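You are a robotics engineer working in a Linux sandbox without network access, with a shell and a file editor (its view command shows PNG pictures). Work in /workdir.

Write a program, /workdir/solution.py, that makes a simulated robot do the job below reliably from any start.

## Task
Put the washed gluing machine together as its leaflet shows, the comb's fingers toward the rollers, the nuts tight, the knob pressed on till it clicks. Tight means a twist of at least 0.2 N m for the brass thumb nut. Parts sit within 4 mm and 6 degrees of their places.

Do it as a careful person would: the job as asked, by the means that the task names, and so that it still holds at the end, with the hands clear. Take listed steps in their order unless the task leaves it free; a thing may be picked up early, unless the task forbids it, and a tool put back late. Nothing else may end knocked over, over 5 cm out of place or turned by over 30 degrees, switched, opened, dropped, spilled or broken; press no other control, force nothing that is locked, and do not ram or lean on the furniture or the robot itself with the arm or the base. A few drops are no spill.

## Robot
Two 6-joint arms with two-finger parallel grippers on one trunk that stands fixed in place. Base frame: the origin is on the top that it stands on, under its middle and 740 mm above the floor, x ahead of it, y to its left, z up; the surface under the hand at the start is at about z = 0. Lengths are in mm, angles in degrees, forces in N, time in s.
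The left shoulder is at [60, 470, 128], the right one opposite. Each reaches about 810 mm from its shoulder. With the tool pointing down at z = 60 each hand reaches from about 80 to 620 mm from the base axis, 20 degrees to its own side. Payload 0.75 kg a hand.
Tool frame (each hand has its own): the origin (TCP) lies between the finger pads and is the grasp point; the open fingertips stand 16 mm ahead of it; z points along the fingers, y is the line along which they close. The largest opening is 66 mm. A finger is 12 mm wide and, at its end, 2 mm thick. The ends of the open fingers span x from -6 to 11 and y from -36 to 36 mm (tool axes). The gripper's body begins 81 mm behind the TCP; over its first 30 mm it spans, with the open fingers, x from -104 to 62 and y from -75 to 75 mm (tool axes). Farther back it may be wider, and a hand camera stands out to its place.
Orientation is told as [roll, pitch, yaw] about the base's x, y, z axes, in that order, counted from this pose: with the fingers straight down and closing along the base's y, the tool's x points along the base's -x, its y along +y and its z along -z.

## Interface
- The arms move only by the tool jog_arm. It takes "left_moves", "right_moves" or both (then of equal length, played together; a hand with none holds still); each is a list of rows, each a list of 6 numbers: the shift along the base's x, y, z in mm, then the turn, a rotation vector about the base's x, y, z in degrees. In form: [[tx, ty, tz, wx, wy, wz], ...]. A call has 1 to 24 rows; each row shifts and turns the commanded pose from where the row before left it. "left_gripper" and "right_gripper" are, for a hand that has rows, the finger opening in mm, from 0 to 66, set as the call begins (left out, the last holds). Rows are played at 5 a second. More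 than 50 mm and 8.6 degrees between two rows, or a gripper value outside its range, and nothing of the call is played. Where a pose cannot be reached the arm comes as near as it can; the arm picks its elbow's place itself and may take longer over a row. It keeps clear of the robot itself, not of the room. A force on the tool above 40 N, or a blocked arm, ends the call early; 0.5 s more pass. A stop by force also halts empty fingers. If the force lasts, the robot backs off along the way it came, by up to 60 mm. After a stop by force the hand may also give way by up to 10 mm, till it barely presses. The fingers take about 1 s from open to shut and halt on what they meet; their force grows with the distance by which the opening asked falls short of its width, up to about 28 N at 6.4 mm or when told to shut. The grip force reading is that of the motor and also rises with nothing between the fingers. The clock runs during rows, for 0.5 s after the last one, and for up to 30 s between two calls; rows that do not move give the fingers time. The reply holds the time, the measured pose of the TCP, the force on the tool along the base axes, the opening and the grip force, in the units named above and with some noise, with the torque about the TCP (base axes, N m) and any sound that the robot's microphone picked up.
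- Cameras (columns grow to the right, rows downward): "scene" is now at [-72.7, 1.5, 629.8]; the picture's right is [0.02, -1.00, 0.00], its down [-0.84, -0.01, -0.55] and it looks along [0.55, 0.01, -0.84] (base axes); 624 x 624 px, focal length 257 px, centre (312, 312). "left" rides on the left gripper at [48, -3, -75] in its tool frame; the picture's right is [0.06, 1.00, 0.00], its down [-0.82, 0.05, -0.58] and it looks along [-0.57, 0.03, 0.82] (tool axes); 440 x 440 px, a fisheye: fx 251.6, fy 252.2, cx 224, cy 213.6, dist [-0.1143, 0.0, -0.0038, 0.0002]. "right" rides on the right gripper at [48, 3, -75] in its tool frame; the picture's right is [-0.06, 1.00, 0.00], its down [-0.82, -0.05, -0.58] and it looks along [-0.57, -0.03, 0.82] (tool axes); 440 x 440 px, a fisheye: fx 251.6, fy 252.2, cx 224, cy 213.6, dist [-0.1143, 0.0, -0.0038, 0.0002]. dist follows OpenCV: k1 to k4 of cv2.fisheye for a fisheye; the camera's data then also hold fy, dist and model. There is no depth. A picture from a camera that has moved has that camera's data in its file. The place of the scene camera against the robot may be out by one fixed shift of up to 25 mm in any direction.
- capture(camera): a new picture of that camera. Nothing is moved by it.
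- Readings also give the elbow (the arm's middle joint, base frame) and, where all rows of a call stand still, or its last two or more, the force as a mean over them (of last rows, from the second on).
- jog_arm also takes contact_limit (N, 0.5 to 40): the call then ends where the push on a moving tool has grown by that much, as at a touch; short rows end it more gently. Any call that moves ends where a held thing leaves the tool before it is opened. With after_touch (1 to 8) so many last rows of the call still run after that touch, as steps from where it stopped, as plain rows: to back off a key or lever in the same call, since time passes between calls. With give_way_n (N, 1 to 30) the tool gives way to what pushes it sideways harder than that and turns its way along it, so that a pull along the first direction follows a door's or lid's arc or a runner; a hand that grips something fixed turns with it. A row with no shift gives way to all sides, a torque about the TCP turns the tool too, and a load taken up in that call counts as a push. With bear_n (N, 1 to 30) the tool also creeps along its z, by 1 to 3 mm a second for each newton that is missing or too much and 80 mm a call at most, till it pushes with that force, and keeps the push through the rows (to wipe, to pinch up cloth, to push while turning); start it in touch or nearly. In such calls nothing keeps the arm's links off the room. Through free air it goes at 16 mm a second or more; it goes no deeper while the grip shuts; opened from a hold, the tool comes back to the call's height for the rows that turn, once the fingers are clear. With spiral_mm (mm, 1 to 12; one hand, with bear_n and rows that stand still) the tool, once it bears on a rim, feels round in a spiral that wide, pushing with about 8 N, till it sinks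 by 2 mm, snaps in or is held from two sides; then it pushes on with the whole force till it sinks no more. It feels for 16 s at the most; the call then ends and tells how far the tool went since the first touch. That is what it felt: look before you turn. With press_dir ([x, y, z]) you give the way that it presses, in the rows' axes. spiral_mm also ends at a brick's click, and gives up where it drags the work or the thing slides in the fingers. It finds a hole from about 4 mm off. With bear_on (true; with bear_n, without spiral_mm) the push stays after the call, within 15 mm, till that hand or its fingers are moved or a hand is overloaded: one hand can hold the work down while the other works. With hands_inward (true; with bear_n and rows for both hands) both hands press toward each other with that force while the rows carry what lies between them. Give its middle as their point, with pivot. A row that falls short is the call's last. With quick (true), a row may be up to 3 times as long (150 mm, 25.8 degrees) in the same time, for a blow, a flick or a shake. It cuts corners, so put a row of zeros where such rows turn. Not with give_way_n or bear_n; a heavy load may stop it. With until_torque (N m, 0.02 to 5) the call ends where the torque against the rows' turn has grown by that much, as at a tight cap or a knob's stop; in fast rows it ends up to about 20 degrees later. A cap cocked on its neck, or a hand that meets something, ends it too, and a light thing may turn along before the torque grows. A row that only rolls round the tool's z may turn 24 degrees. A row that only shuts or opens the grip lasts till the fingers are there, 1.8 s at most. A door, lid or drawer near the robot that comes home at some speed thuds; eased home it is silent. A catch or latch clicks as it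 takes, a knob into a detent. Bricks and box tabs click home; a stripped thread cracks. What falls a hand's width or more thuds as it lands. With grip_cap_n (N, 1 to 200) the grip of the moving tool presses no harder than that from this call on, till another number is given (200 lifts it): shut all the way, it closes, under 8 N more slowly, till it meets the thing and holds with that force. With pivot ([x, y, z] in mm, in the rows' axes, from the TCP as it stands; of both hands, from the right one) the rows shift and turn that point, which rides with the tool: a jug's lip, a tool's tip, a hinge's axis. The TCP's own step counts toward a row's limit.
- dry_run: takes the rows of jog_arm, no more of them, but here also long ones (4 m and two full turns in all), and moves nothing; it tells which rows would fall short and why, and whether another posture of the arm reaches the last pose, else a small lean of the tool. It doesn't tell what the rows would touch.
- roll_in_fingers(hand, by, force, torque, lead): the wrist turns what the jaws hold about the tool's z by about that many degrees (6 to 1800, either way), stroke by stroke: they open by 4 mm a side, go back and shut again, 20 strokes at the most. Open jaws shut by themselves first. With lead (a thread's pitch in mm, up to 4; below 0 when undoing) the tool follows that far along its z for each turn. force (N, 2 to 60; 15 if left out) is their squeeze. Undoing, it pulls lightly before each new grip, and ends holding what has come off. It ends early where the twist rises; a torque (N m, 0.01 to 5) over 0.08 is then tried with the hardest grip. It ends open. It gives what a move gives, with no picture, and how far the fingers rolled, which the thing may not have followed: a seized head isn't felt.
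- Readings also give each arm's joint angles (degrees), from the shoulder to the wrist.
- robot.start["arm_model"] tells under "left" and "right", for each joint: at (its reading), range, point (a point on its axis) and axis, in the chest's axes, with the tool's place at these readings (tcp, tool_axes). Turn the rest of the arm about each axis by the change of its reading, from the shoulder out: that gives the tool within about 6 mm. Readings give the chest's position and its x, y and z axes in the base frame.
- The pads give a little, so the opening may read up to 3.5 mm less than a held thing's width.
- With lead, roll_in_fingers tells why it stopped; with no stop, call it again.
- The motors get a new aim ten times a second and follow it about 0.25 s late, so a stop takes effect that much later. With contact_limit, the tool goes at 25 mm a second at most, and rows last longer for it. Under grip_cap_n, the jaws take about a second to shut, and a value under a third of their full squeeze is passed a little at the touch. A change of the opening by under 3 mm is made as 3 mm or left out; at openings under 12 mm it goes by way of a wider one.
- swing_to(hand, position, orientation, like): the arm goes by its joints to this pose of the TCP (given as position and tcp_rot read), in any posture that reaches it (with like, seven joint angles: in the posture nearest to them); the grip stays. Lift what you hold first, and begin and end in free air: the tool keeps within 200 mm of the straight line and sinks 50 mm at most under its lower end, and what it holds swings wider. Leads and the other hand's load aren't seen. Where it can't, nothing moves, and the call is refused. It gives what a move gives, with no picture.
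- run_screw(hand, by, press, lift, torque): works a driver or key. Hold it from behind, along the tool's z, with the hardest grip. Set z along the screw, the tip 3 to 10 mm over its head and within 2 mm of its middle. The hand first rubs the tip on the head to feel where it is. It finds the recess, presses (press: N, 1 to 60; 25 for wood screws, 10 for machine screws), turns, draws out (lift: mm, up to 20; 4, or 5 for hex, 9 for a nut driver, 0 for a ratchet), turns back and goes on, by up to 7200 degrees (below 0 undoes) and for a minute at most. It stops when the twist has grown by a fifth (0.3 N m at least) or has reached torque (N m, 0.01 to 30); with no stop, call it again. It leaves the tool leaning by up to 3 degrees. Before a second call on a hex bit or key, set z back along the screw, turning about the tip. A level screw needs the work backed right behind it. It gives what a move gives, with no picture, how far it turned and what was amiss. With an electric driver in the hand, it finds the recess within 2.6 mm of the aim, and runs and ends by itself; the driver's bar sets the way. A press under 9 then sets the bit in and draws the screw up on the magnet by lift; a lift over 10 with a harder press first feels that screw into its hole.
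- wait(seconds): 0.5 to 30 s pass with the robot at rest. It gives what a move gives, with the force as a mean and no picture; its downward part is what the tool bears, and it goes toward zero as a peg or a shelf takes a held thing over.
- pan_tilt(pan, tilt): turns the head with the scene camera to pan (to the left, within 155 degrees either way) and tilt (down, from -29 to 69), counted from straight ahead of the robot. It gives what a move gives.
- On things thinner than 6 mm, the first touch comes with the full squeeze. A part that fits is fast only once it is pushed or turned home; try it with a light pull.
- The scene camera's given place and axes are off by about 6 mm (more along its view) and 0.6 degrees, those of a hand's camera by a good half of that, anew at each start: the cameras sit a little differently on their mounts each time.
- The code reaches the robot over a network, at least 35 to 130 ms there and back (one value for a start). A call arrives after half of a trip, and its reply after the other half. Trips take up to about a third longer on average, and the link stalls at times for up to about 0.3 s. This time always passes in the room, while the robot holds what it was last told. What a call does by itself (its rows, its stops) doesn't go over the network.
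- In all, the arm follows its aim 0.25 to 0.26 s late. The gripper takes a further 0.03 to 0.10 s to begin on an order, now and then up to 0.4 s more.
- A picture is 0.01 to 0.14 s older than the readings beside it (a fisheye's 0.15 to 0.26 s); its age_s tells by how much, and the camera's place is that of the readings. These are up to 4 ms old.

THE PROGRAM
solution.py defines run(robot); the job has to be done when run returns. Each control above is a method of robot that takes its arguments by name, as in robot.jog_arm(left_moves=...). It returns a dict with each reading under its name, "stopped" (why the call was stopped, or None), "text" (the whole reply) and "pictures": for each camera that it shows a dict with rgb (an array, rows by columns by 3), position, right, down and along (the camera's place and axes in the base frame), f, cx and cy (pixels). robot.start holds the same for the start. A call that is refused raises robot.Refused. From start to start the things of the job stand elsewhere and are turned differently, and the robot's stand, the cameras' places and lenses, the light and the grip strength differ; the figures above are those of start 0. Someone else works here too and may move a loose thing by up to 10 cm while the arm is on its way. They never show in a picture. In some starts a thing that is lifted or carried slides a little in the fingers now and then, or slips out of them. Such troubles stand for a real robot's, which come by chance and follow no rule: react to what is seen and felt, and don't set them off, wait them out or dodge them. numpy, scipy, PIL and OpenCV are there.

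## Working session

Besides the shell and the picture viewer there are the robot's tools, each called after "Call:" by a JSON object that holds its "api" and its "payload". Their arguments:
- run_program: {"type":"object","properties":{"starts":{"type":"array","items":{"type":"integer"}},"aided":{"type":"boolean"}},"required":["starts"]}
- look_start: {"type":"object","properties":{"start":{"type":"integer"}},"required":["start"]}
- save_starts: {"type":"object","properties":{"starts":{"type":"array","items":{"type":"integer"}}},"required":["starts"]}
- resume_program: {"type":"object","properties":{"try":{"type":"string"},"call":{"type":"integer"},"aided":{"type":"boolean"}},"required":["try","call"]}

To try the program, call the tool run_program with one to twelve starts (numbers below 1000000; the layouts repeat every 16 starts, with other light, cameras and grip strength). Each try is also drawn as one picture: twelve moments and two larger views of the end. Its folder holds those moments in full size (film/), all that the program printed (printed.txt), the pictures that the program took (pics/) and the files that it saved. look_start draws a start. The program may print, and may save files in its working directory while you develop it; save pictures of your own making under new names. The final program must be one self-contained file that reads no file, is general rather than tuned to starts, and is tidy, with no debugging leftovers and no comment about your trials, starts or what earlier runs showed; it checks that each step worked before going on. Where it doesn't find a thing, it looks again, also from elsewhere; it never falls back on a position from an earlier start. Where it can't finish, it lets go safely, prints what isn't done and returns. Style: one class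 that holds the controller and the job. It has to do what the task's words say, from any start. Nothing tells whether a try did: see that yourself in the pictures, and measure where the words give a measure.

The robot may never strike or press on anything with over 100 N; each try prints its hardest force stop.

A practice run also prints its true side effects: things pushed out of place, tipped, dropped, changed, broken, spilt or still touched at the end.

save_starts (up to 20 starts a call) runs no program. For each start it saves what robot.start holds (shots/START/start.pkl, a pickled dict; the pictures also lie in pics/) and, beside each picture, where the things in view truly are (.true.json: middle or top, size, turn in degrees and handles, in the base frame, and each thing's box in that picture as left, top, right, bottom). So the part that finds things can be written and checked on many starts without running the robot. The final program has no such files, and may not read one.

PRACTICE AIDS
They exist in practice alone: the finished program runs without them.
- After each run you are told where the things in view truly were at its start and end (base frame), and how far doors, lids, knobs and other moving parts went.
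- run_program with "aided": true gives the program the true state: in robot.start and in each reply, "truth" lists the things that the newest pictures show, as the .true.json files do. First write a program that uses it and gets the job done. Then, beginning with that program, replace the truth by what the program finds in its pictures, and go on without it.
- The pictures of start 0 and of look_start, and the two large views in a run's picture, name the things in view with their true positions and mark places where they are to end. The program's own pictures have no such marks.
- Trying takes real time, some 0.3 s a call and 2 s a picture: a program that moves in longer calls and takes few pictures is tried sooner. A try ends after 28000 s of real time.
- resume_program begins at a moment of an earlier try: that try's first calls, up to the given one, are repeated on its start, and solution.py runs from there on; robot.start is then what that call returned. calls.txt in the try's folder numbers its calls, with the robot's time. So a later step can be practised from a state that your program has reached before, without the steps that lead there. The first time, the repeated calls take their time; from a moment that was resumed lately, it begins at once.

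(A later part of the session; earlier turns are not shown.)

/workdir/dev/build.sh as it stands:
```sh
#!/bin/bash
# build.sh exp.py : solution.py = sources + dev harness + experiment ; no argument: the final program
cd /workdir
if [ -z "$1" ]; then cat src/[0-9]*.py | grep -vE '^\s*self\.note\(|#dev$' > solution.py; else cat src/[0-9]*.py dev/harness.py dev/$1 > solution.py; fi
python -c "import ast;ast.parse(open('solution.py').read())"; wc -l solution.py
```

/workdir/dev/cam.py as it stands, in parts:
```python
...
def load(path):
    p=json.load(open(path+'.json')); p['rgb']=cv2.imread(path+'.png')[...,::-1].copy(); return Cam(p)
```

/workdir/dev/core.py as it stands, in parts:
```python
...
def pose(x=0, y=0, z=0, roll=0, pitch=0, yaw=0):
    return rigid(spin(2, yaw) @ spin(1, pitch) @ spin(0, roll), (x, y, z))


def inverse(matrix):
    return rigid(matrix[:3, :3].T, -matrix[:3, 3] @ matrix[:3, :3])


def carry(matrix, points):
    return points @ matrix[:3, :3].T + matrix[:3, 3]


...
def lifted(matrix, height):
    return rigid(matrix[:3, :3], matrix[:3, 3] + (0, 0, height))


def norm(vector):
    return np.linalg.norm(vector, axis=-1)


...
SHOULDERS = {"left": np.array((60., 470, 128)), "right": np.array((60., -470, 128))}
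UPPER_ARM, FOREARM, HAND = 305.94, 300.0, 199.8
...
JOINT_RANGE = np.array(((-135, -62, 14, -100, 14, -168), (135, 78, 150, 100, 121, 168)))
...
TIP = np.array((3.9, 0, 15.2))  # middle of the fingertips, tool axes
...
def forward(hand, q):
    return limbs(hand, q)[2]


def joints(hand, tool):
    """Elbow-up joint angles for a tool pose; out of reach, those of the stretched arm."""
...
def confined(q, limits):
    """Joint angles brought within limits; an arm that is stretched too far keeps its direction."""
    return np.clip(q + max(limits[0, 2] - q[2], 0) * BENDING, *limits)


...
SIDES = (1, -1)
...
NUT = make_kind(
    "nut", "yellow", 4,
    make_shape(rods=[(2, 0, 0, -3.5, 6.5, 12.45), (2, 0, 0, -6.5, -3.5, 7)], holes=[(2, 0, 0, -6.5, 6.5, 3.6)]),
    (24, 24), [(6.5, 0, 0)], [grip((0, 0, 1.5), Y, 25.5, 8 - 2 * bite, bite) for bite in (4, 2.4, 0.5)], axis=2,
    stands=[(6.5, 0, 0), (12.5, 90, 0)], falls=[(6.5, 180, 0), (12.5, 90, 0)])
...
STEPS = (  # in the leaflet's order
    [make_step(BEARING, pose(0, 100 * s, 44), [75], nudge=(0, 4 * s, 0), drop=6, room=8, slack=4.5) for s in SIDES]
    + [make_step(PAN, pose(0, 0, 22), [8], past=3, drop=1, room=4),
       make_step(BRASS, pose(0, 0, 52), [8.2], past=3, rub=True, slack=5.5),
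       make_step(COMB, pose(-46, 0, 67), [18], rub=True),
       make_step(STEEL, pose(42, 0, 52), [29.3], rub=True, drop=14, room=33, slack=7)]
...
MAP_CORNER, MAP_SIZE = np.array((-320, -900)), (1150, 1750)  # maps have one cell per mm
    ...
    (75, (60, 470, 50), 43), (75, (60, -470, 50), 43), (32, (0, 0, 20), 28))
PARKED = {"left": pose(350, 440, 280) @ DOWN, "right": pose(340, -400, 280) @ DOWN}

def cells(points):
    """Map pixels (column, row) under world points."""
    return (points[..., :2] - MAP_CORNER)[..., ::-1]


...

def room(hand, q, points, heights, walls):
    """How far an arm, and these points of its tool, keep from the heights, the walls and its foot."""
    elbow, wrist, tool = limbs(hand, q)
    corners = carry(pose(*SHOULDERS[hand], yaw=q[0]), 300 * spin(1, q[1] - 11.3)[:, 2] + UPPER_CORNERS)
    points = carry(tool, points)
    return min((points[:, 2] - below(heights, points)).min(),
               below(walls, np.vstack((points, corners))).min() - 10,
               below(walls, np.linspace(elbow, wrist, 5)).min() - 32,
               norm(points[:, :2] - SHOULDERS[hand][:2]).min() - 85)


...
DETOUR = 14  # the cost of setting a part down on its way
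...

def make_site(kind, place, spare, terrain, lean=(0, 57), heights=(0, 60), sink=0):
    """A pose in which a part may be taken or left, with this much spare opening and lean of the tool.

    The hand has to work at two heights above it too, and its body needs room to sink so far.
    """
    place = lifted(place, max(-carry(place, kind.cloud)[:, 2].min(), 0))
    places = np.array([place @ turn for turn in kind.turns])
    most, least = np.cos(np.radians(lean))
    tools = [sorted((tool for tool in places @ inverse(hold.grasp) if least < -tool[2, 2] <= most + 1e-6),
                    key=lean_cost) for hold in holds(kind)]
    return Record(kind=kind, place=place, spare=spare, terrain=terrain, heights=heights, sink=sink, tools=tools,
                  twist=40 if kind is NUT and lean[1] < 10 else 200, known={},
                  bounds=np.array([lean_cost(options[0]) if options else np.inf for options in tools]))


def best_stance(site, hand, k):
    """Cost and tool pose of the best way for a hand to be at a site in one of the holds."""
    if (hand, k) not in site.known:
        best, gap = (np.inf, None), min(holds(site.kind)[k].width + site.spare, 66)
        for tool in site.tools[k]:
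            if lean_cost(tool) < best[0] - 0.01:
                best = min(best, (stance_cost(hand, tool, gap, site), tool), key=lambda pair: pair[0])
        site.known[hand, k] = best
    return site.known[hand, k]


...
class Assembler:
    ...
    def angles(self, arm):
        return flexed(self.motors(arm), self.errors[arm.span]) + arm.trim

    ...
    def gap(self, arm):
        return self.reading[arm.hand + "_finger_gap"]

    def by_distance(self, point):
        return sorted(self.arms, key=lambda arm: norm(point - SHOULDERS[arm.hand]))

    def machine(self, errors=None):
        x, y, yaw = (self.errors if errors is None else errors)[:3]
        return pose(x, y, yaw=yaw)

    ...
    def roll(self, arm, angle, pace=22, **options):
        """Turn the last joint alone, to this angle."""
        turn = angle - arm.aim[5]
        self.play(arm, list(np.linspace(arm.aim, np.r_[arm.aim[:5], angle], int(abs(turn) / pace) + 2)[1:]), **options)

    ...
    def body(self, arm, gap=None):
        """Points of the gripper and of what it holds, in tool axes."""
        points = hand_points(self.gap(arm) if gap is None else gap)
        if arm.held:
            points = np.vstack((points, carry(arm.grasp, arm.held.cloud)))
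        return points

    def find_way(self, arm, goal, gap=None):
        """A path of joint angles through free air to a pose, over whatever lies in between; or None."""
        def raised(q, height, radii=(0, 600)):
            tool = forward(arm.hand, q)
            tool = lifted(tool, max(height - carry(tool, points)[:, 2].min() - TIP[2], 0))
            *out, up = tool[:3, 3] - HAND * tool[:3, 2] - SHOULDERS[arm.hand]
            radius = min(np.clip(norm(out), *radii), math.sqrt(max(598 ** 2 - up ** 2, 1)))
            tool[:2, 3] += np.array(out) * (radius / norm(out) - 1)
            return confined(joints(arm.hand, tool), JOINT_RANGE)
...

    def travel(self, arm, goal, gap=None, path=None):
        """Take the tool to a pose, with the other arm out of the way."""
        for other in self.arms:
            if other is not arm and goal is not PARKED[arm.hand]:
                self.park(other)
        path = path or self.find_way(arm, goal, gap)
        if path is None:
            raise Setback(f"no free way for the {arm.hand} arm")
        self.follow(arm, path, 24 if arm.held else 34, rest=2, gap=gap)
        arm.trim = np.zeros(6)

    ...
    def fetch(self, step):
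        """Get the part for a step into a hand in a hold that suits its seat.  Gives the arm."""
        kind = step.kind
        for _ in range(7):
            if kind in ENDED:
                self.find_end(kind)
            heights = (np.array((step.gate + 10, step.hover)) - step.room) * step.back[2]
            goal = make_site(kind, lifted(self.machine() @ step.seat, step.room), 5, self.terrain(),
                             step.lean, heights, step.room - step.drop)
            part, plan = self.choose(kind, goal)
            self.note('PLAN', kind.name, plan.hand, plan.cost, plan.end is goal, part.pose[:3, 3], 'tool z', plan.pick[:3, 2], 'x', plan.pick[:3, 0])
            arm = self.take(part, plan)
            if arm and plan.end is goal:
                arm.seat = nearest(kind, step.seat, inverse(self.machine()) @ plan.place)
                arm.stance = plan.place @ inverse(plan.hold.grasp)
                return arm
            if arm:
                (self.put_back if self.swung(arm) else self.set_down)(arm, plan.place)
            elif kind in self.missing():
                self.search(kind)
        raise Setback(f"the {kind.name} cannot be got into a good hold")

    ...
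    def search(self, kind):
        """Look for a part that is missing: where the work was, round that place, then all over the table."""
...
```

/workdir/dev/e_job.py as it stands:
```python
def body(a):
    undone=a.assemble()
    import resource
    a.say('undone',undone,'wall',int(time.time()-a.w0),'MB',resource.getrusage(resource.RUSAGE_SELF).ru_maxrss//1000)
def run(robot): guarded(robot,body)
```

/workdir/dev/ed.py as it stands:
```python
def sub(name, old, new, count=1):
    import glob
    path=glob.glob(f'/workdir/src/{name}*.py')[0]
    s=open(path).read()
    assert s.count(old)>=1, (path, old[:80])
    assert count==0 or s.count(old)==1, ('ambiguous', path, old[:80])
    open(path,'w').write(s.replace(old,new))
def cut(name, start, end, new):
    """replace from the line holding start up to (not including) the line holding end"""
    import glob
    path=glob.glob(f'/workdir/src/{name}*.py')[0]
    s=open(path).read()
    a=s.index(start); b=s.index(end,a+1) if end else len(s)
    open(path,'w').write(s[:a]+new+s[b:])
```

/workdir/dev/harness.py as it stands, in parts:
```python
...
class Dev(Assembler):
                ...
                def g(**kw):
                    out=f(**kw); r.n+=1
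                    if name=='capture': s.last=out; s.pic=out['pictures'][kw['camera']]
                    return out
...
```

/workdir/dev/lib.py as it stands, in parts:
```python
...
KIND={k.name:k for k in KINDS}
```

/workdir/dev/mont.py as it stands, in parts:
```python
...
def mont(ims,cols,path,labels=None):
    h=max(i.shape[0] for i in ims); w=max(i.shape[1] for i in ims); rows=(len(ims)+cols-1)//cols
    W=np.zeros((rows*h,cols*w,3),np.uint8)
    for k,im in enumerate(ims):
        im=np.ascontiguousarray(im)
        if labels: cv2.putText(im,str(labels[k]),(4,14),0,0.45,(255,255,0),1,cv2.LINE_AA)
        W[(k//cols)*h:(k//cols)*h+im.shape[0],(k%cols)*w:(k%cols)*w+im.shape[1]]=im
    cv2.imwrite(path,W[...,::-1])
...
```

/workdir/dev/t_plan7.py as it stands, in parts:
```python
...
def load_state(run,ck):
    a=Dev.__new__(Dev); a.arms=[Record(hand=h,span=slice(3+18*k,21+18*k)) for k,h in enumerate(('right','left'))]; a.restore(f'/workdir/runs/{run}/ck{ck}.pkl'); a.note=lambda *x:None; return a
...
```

```bash
cd /workdir/dev; grep -n "===== 1[3-6]" ../runs/054_start245/notes.txt | head -8; grep -E "PLAN nut|SETBACK|STOP" ../runs/054_start245/notes.txt | sed -E 's/ +/ /g' | cut -c1-220 | head -20
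```

```text
400:[649 1538s L190] ===== 13 nut
411:[721 1709s L218] ===== 13 nut
448:[856 1947s L237] ===== 14 nut
482:[1033 2297s L280] ===== 14 nut
487:[1052 2324s L282] ===== 15 nut
511:[1159 2493s L295] ===== 16 nut
515:[1219 2631s L323] ===== 16 nut
517:[1281 2771s L351] ===== 16 nut
[71 225s L29] STOP stopped in row 8 (right hand): the held thing left the tool; the commanded pose is now the
[71 225s L29] SETBACK the bearing slipped out of the right hand do:2113 fetch:1792 take:1688 grab:1668 lift:1350 shift:1347 trace:1342 play:2239 play:1303
[141 426s L46] STOP stopped in row 8 (left hand): the held thing left the tool; the commanded pose is now the 
[141 426s L46] SETBACK the bearing slipped out of the left hand do:2113 fetch:1798 set_down:1718 travel:1453 follow:1330 play:2239 play:1303
[649 1538s L190] PLAN nut left 3.14 True [130.88 -88.32 6.98] tool z [ 0.00 -0.00 -1.00] x [-0.71 0.71 -0.00]
[663 1569s L193] STOP stopped in row 14 (left hand): the held thing left the tool; the commanded pose is now the
[663 1569s L193] SETBACK the nut slipped out of the left hand do:2113 mount:1897 approach:1826 travel:1453 follow:1330 play:2239 play:1303
[721 1709s L218] PLAN nut right 18.02 False [ 471.52 -409.43 5.97] tool z [ 0.00 0.00 -1.00] x [-0.97 -0.26 -0.00]
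[741 1758s L223] PLAN nut left 2.48 True [150.50 -0.66 7.02] tool z [-0.06 0.05 -1.00] x [-0.70 0.70 0.08]
[856 1947s L237] PLAN nut right 18.02 False [ 370.11 -523.23 5.35] tool z [-0.00 0.00 -1.00] x [-0.97 0.26 0.00]
[877 1993s L242] PLAN nut left 2.02 True [149.71 -1.58 8.19] tool z [-0.05 -0.02 -1.00] x [-0.96 -0.26 0.05]
[975 2160s L255] STOP stopped in row 1 (left hand): the force on the tool passed its limit at 40 N (the readings
[975 2160s L255] SETBACK the left arm was halted: stopped in row 1 (left hand): the force on the tool passed its limit at 40 N (the readings are from after the stop); the commanded pose is now the measured one do:2114 ti
[1052 2324s L282] PLAN nut right 2.55 True [ 231.32 -257.06 6.20] tool z [ 0.00 -0.00 -1.00] x [-0.87 -0.50 -0.00]
[1159 2493s L295] SETBACK no nut is seen within reach do:2113 fetch:1790 choose:1779
[1219 2631s L323] SETBACK no nut is seen within reach do:2113 fetch:1790 choose:1779
[1281 2771s L351] SETBACK no nut is seen within reach do:2113 fetch:1790 choose:1779
[1338 2898s L377] SETBACK no nut is seen within reach do:2113 fetch:1790 choose:1779
[1395 3025s L403] SETBACK no nut is seen within reach do:2113 fetch:1790 choose:1779
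[1454 3160s L430] SETBACK no nut is seen within reach do:2113 fetch:1790 choose:1779
```

View /workdir/runs/054_start245/film.png

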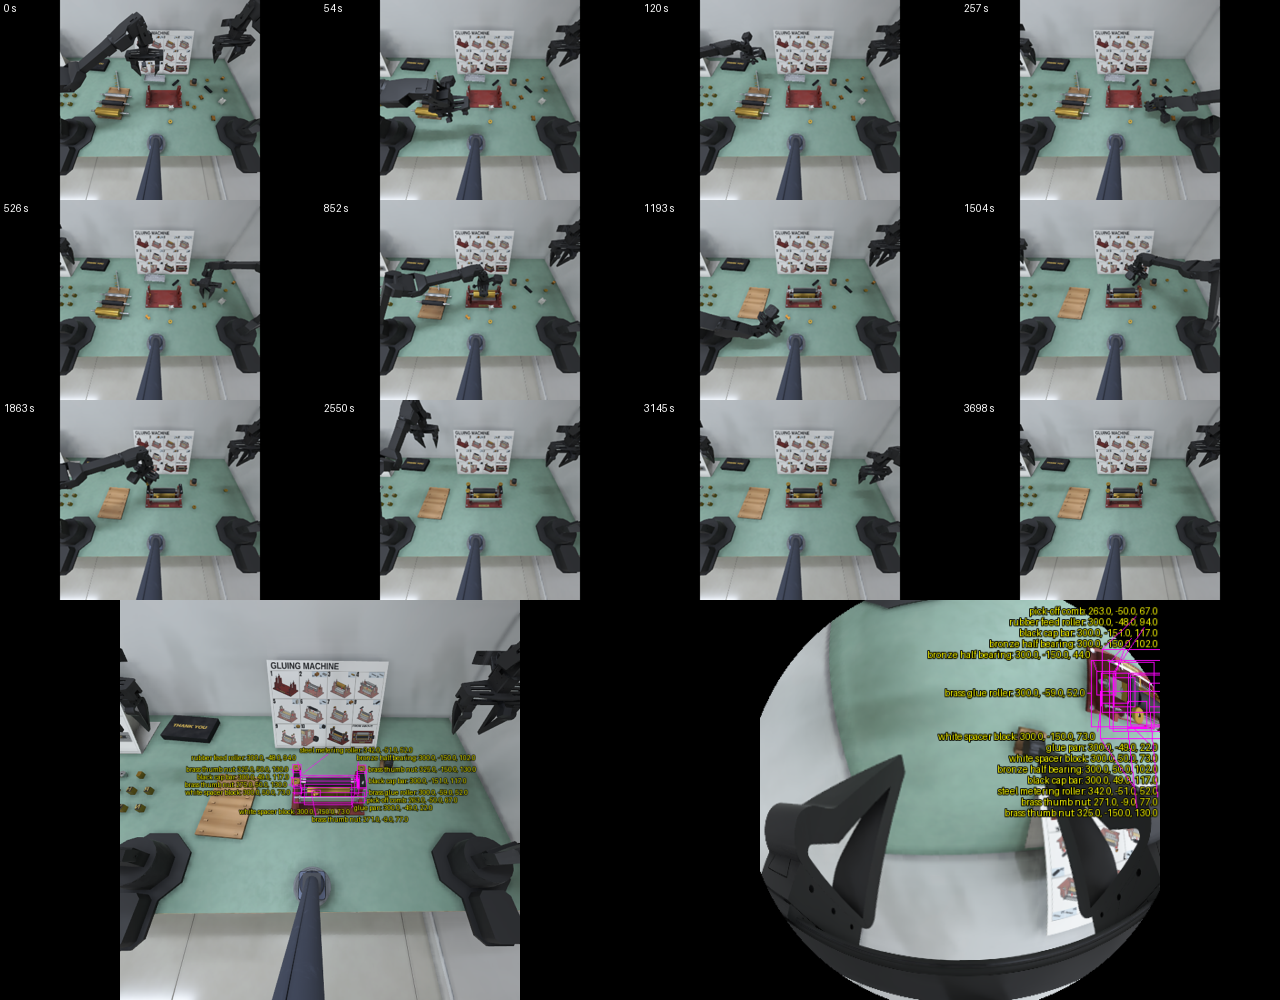

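```bash
cd /workdir/dev; cat > t_tmp.py <<'E'
import re,glob,collections
n=0; rows=[]
for f in sorted(glob.glob('/workdir/runs/0[3-5]*/notes.txt')):
    t=open(f).read()
    if 'DROPPED' in t or 'FLIPPED' in t or '===== 0 bearing' not in t: continue
    n+=1; und=re.findall(r'undone (\[.*?\])',open(f.replace('notes','printed')).read())
    sl=[(re.search(r'the ([\w ]+) slipped',l).group(1),'/'.join(w for w in re.findall(r'(\w+):\d+',l) if w in('grab','set_down','approach','glide','peck','lower','travel','start_knob'))) for l in t.split('\n') if 'SETBACK' in l and 'slipped' in l]
    if sl or (und and und[0]!='[]'): print(f.split('/')[3],und[0][:12] if und else '?',sl)
    rows+=sl
print(n,collections.Counter(k for k,w in rows),collections.Counter(w for k,w in rows))
E
python t_tmp.py | cut -c1-230
```

```text
036_start32 [4, 5, 6, 7, []
036_start35 [5, 6, 7, 8, [('steel roller', 'peck')]
036_start40 [3, 4, 5, 6, [('brass roller', 'peck')]
036_start42 [16, 17] [('nut', 'peck')]
036_start45 [4, 5, 6, 7, [('bearing', 'grab')]
037_start48 [] [('comb', 'grab')]
037_start51 [] [('steel roller', 'approach/travel'), ('cap bar', 'grab')]
037_start56 [9, 10, 11,  []
037_start58 [4, 5, 6, 7, []
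037_start61 [4, 5, 6, 7, [('bearing', 'grab')]
040_start69 [14, 15, 16, []
040_start71 [] [('brass roller', 'grab'), ('rubber roller', 'approach/travel'), ('nut', 'set_down/travel'), ('nut', 'grab'), ('nut', 'set_down/travel')]
040_start72 [13, 14, 15, [('bearing', 'approach/travel'), ('bearing', 'grab'), ('cap bar', 'grab'), ('nut', 'set_down/travel'), ('nut', 'grab')]
040_start75 [] [('comb', 'approach/travel'), ('nut', 'grab')]
040_start77 [12, 13, 14, [('cap bar', 'approach/travel')]
042_start79 [] [('cap bar', 'approach/travel'), ('nut', 'grab'), ('nut', 'set_down/travel')]
042_start81 [] [('cap bar', 'peck')]
042_start88 [2, 3, 4, 5, []
043_start104 [17] [('brass roller', ''), ('bearing', 'set_down/glide'), ('bearing', 'approach/travel')]
043_start84 [] [('bearing', 'grab')]
043_start87 [] [('bearing', 'grab')]
043_start89 [] [('brass roller', '')]
043_start90 [] [('bearing', 'approach/travel')]
044_start201 [] [('knob', 'approach/travel')]
044_start204 [0, 1, 2, 3, []
044_start205 [] [('cap bar', 'set_down/travel')]
045_start211 [] [('bearing', 'grab'), ('bearing', 'grab'), ('bearing', 'grab'), ('nut', 'grab')]
045_start212 [] [('comb', 'grab'), ('comb', 'approach/travel'), ('steel roller', 'grab'), ('bearing', 'set_down/travel'), ('bearing', 'approach/travel'), ('bearing', 'grab')]
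045_start213 [] [('pan', 'approach/travel'), ('spacer', 'grab'), ('rubber roller', 'grab'), ('bearing', 'set_down/glide')]
049_start203 [] [('comb', 'grab'), ('cap bar', 'approach/travel'), ('nut', 'grab')]
049_start223 [] [('cap bar', 'approach/travel'), ('cap bar', 'approach/travel')]
049_start229 [] [('rubber roller', 'grab')]
050_start231 [] [('nut', 'grab')]
050_start236 [16, 17] []
050_start237 [] [('cap bar', 'grab')]
054_start245 [16, 17] [('bearing', 'grab'), ('bearing', 'set_down/travel'), ('nut', 'approach/travel')]
81 Counter({'bearing': 18, 'nut': 13, 'cap bar': 10, 'comb': 5, 'brass roller': 4, 'steel roller': 3, 'rubber roller': 3, 'knob': 1, 'pan': 1, 'spacer': 1}) Counter({'grab': 28, 'approach/travel': 16, 'set_down/travel': 7, 'peck':
```

```bash
cd /workdir/dev; cat > t_way.py <<'E'
from t_plan7 import *
import sys
def cases(run):
    D=pickle.load(open(f'/workdir/runs/{run}/log.pkl','rb')); L=D['log']
    for i in range(1,len(L)-1):
        l,m=L[i],L[i+1]
        if l['held'] and m['held'] and not L[i-1]['held'] and max(KIND[l['held'][0]].plan)<100 and len(l['fitted'])>0:
            a=load_state(run,len(l['fitted'])); a.loose=[Record(kind=KIND[n],pose=T) for n,T in l['things']]
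            arm=next(x for x in a.arms if x.hand==l['hand']); arm.held,arm.grasp=KIND[l['held'][0]],l.get('grasp',l['held'][1])
            a.gap=lambda arm,g=l['gap']:round(g); a.angles=lambda arm,T=l['tool']:joints(arm.hand,T)
            yield i,a,arm,m['tool']
ims=[];tot=[]
for run in sys.argv[1:]:
    im=None
    for i,a,arm,goal in cases(run):
        t=time.time(); path=a.find_way(arm,goal); t=time.time()-t
        if im is None:
            im=np.full((*MAP_SIZE,3),255,np.uint8); im[a.walls<0]=150; im[a.terrain().tight>0]=(255,200,200)
        if path is None: print(run,i,'NONE'); continue
        path=[a.angles(arm)]+list(path); Q=np.vstack([np.linspace(x,y,30) for x,y in zip(path,path[1:])])
        P=np.array([(forward(arm.hand,q)@arm.grasp)[:3,3] for q in Q]); M=carry(inverse(a.machine()),P)
        d=norm(np.diff(P,axis=0)); tot.append((d@(np.abs(M[1:,:2])<(75,100)).all(1),d@(np.abs(M[1:,:2])<(85,120)).all(1),d.sum(),P[:,2].max(),t))
        cv2.polylines(im,[cells(P).astype(np.int32)],False,(255,0,0) if arm.hand=='right' else (0,0,255),2)
    ims.append(cv2.resize(im[280:960,300:1300][::-1,::-1].copy(),None,fx=.5,fy=.5,interpolation=cv2.INTER_AREA))
print(len(tot),np.mean(tot,0),np.max(tot,0)); mont(ims,3,'/tmp/a.png',sys.argv[1:])
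E
R="054_start245 054_start247 054_start253 054_start248 054_start252 050_start234"; python t_way.py $R; cp /tmp/a.png /tmp/before.png
cat > t_e.py <<'E'
from ed import *
cut('50','    def find_way(self','    def travel(self','''    def routes(self, arm, start, goal):
        """Outlines of ways to a pose.  A small part goes round the open machine rather than across it."""
        def beside(corner):
            offset = carry(self.machine(), corner) - (goal @ arm.grasp)[:3, 3]
            return np.r_[joints(arm.hand, pose(*offset[:2]) @ goal)[:5], end[5]]

        end = joints(arm.hand, goal)
        aheads = np.outer((0, 0.3), (end - start) * (1, 0, 0, 0, 0, 1))
        routes = [Record(stops=(start + ahead, end - ahead), share=share, radii=radii, cost=0) for ahead, share, radii
                  in itertools.product(aheads, (1, 0.35), ((0, 600), (300, 460), (370, 370), (290, 290)))]
        if not arm.held or max(arm.held.plan) > 100:
            return routes
        ring = np.array([beside(corner) for corner in RING])
        routes += [Record(stops=np.roll(ring[::way], first, 0)[:count], share=1, radii=(0, 600))
                   for count, way, first in itertools.product((1, 2, 3, 4), SIDES, range(len(ring))) if count + way]
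        for route in routes:
            path = [start, *(raised(arm.hand, q, TIP[None], 0, route.radii) for q in route.stops), end]
            track = np.array([(inverse(self.machine()) @ forward(arm.hand, q) @ arm.grasp)[:2, 3] for q in fine(path)])
            route.cost = norm(np.diff(track, axis=0)) @ (0.15 + 2 * (np.abs(track[1:]) < (85, 120)).all(1))
        return sorted(routes, key=lambda route: route.cost)

    def find_way(self, arm, goal, gap=None):
        """A path of joint angles through free air to a pose, over whatever lies in between; or None."""
        def rooms(path, heights):
            return np.array([room(arm.hand, q, points, heights, terrain.walls) for q in fine(path)])

        terrain = self.terrain()
        points = np.vstack([self.body(arm, g) for g in {self.gap(arm), self.gap(arm) if gap is None else gap}])
        start, end = self.angles(arm), joints(arm.hand, goal)
        ends = [rooms((q, q), terrain.wide)[0] for q in (start, end)]
        best = np.inf, None
        for route, height in itertools.product(self.routes(arm, start, goal), (0, 100, 170, 210, 260)):
            if route.cost > best[0]:
                break
            first, last = (raised(arm.hand, q, points, route.share * height) for q in (start, end))
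            path = [start, first, *(raised(arm.hand, q, points, height, route.radii) for q in route.stops), last, end]
            lack = np.maximum(18 - rooms(path, terrain.wide), 0)
            if (cost := lack @ lack + height / 2 + route.cost) < best[0]:
                margins = rooms(path, terrain.tight)
                if margins.min() >= min(0, margins[0] - 3):
                    best = cost, path[1:]
            if best[1] and lack.max() <= max(18 - min(ends), 0) < 12:
                break
        return best[1]

''')
sub('40','''def room(hand, q''','''def fine(path):
    """Joint angles at short steps along a path."""
    return np.vstack([np.linspace(a, b, int(np.abs(b - a).max() / 1.5) + 2) for a, b in zip(path, path[1:])])


def raised(hand, q, points, height, radii=(0, 600)):
    """A posture with the tool's points lifted toward a height, and the wrist within a span from the shoulder."""
    tool = forward(hand, q)
    tool = lifted(tool, max(height - carry(tool, points)[:, 2].min() - TIP[2], 0))
    *out, up = tool[:3, 3] - HAND * tool[:3, 2] - SHOULDERS[hand]
    radius = min(np.clip(norm(out), *radii), math.sqrt(max(598 ** 2 - up ** 2, 1)))
    tool[:2, 3] += np.array(out) * (radius / norm(out) - 1)
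    return confined(joints(hand, tool), JOINT_RANGE)


def room(hand, q''')
sub('40','''PARKED = {''','''RING = np.array([(x * s, y * s, 0) for s in SIDES for x, y in ((-125, 145), (0, 175), (125, 145))])  # round the machine
PARKED = {''')
E
python t_e.py; python t_way.py $R; python -c "
import cv2,numpy as np
cv2.imwrite('/tmp/b.png',np.vstack([cv2.imread('/tmp/before.png'),cv2.imread('/tmp/a.png')]))"
```

```text
054_start245 116 NONE
99 [ 64.97  87.81 382.92 156.00   0.83] [300.19 331.02 987.52 291.25   5.21]
054_start245 116 NONE
99 [ 22.37  40.51 406.49 152.05   2.30] [ 292.78  315.08 1067.89  293.39   21.77]
```

View /tmp/b.png

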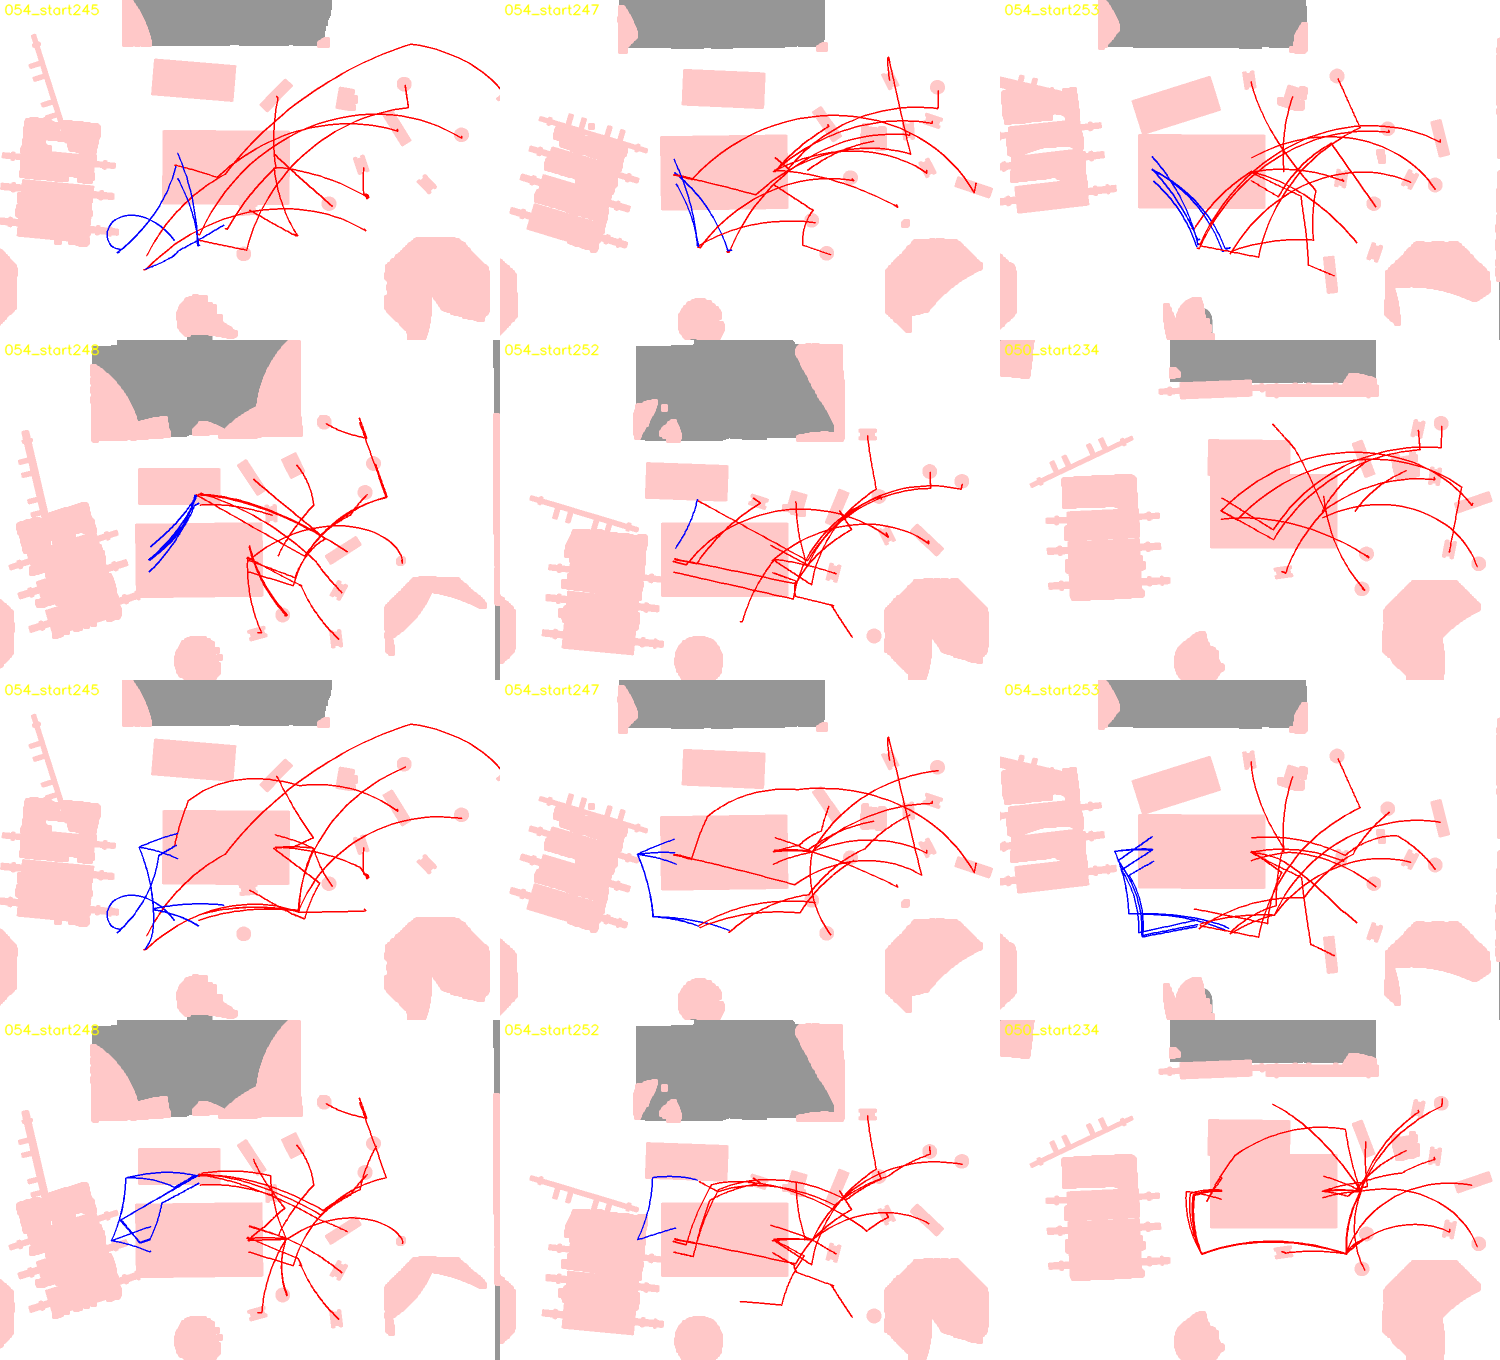

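```bash
cd /workdir/dev; cat > t_e.py <<'E'
from ed import *
sub('45','''def make_site(kind, place, spare, terrain, lean=(0, 57), heights=(0, 60), sink=0):
    """A pose in which a part may be taken or left, with this much spare opening and lean of the tool.

    The hand has to work at two heights above it too, and its body needs room to sink so far.
    """''','''def make_site(kind, place, spare, terrain, lean=(0, 57), heights=(0, 60), sink=0, shunned=None):
    """A pose in which a part may be taken or left, with this much spare opening and lean of the tool.

    The hand has to work at two heights above it too, and its body needs room to sink so far.
    A shunned hand is used there only if the other cannot well be.
    """''')
sub('45','''twist=40 if kind is NUT and lean[1] < 10 else 200, known={},''','''twist=40 if kind is NUT and lean[1] < 10 else 200, shunned=shunned, known={},''')
sub('45','''        site.known[hand, k] = best
''','''        site.known[hand, k] = best[0] + (DETOUR + 10) * (hand == site.shunned), best[1]
''')
sub('60','''            goal = make_site(kind, lifted(self.machine() @ step.seat, step.room), 5, self.terrain(),
                             step.lean, heights, step.room - step.drop)
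''','''            place = lifted(self.machine() @ step.seat, step.room)
            across = self.by_distance(place[:3, 3])[1].hand if step.seat[1, 3] and len(self.fitted) > 2 else None
            goal = make_site(kind, place, 5, self.terrain(), step.lean, heights, step.room - step.drop, across)
''')
sub('60','across = self','farther = self'); sub('60','step.drop, across)','step.drop, farther)')
E
python t_e.py; cat > t_plan8.py <<'E'
from t_plan7 import *
class Got(Exception): pass
for run in sys.argv[1:]:
    out=[]
    for k in (6,7,9,10,11,12,13,14,15,16):
        a=load_state(run,k); t0=time.time()
        def take(part,plan): raise Got(plan)
        a.take=take
        try: a.fetch(STEPS[k])
        except Got as g: p=g.args[0]; out.append('%d:%s%.0f%s(%.0fs)'%(k,p.hand[0],p.cost,'' if p.end.spare==5 else '*',time.time()-t0))
        except Setback as e: out.append(f'{k}:NONE')
    print(run,*out,flush=True)
E
(timeout 550 python t_plan8.py 054_start247 054_start252 054_start254 > /tmp/o1 &  timeout 550 python t_plan8.py 050_start234 050_start240 050_start241 050_start242 > /tmp/o2; wait); cat /tmp/o1 /tmp/o2
```

```text
054_start247 6:r15*(22s) 7:r1(0s) 9:r17*(21s) 10:r3(0s) 11:r15*(15s) 12:r1(0s) 13:r18*(12s) 14:r17*(7s) 15:r3(1s) 16:r3(1s)
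054_start252 6:l10(1s) 7:r4(0s) 9:r17*(14s) 10:r3(0s) 11:r15*(11s) 12:r1(0s) 13:r18*(9s) 14:r18*(8s) 15:r2(1s) 16:r43*(4s)
054_start254 6:r15*(16s) 7:r1(0s) 9:r18*(21s) 10:r17(1s) 11:r15*(11s) 12:r2(0s) 13:r18*(10s) 14:r18*(8s) 15:r3(1s) 16:r25*(4s)
050_start234 6:r1(1s) 7:r1(0s) 9:r8(1s) 10:r8(0s) 11:r1(0s) 12:r2(0s) 13:r2(2s) 14:r3(2s) 15:r19*(7s) 16:r21*(4s)
050_start240 6:r15*(21s) 7:r1(0s) 9:r17*(23s) 10:r5(0s) 11:r15*(13s) 12:r2(0s) 13:l3(2s) 14:l8(1s) 15:r3(1s) 16:r3(1s)
050_start241 6:l1(1s) 7:r1(0s) 9:r17*(24s) 10:r23*(16s) 11:r15*(11s) 12:r1(0s) 13:l1(2s) 14:r17*(7s) 15:r3(1s) 16:r3(1s)
050_start242 6:r15*(20s) 7:r2(0s) 9:r17*(21s) 10:r3(0s) 11:l5(1s) 12:r1(0s) 13:r18*(14s) 14:r18*(11s) 15:r4(2s) 16:r4(1s)
```

```bash
cd /workdir
dev/build.sh e_job.py
```

```text
2281 solution.py
```

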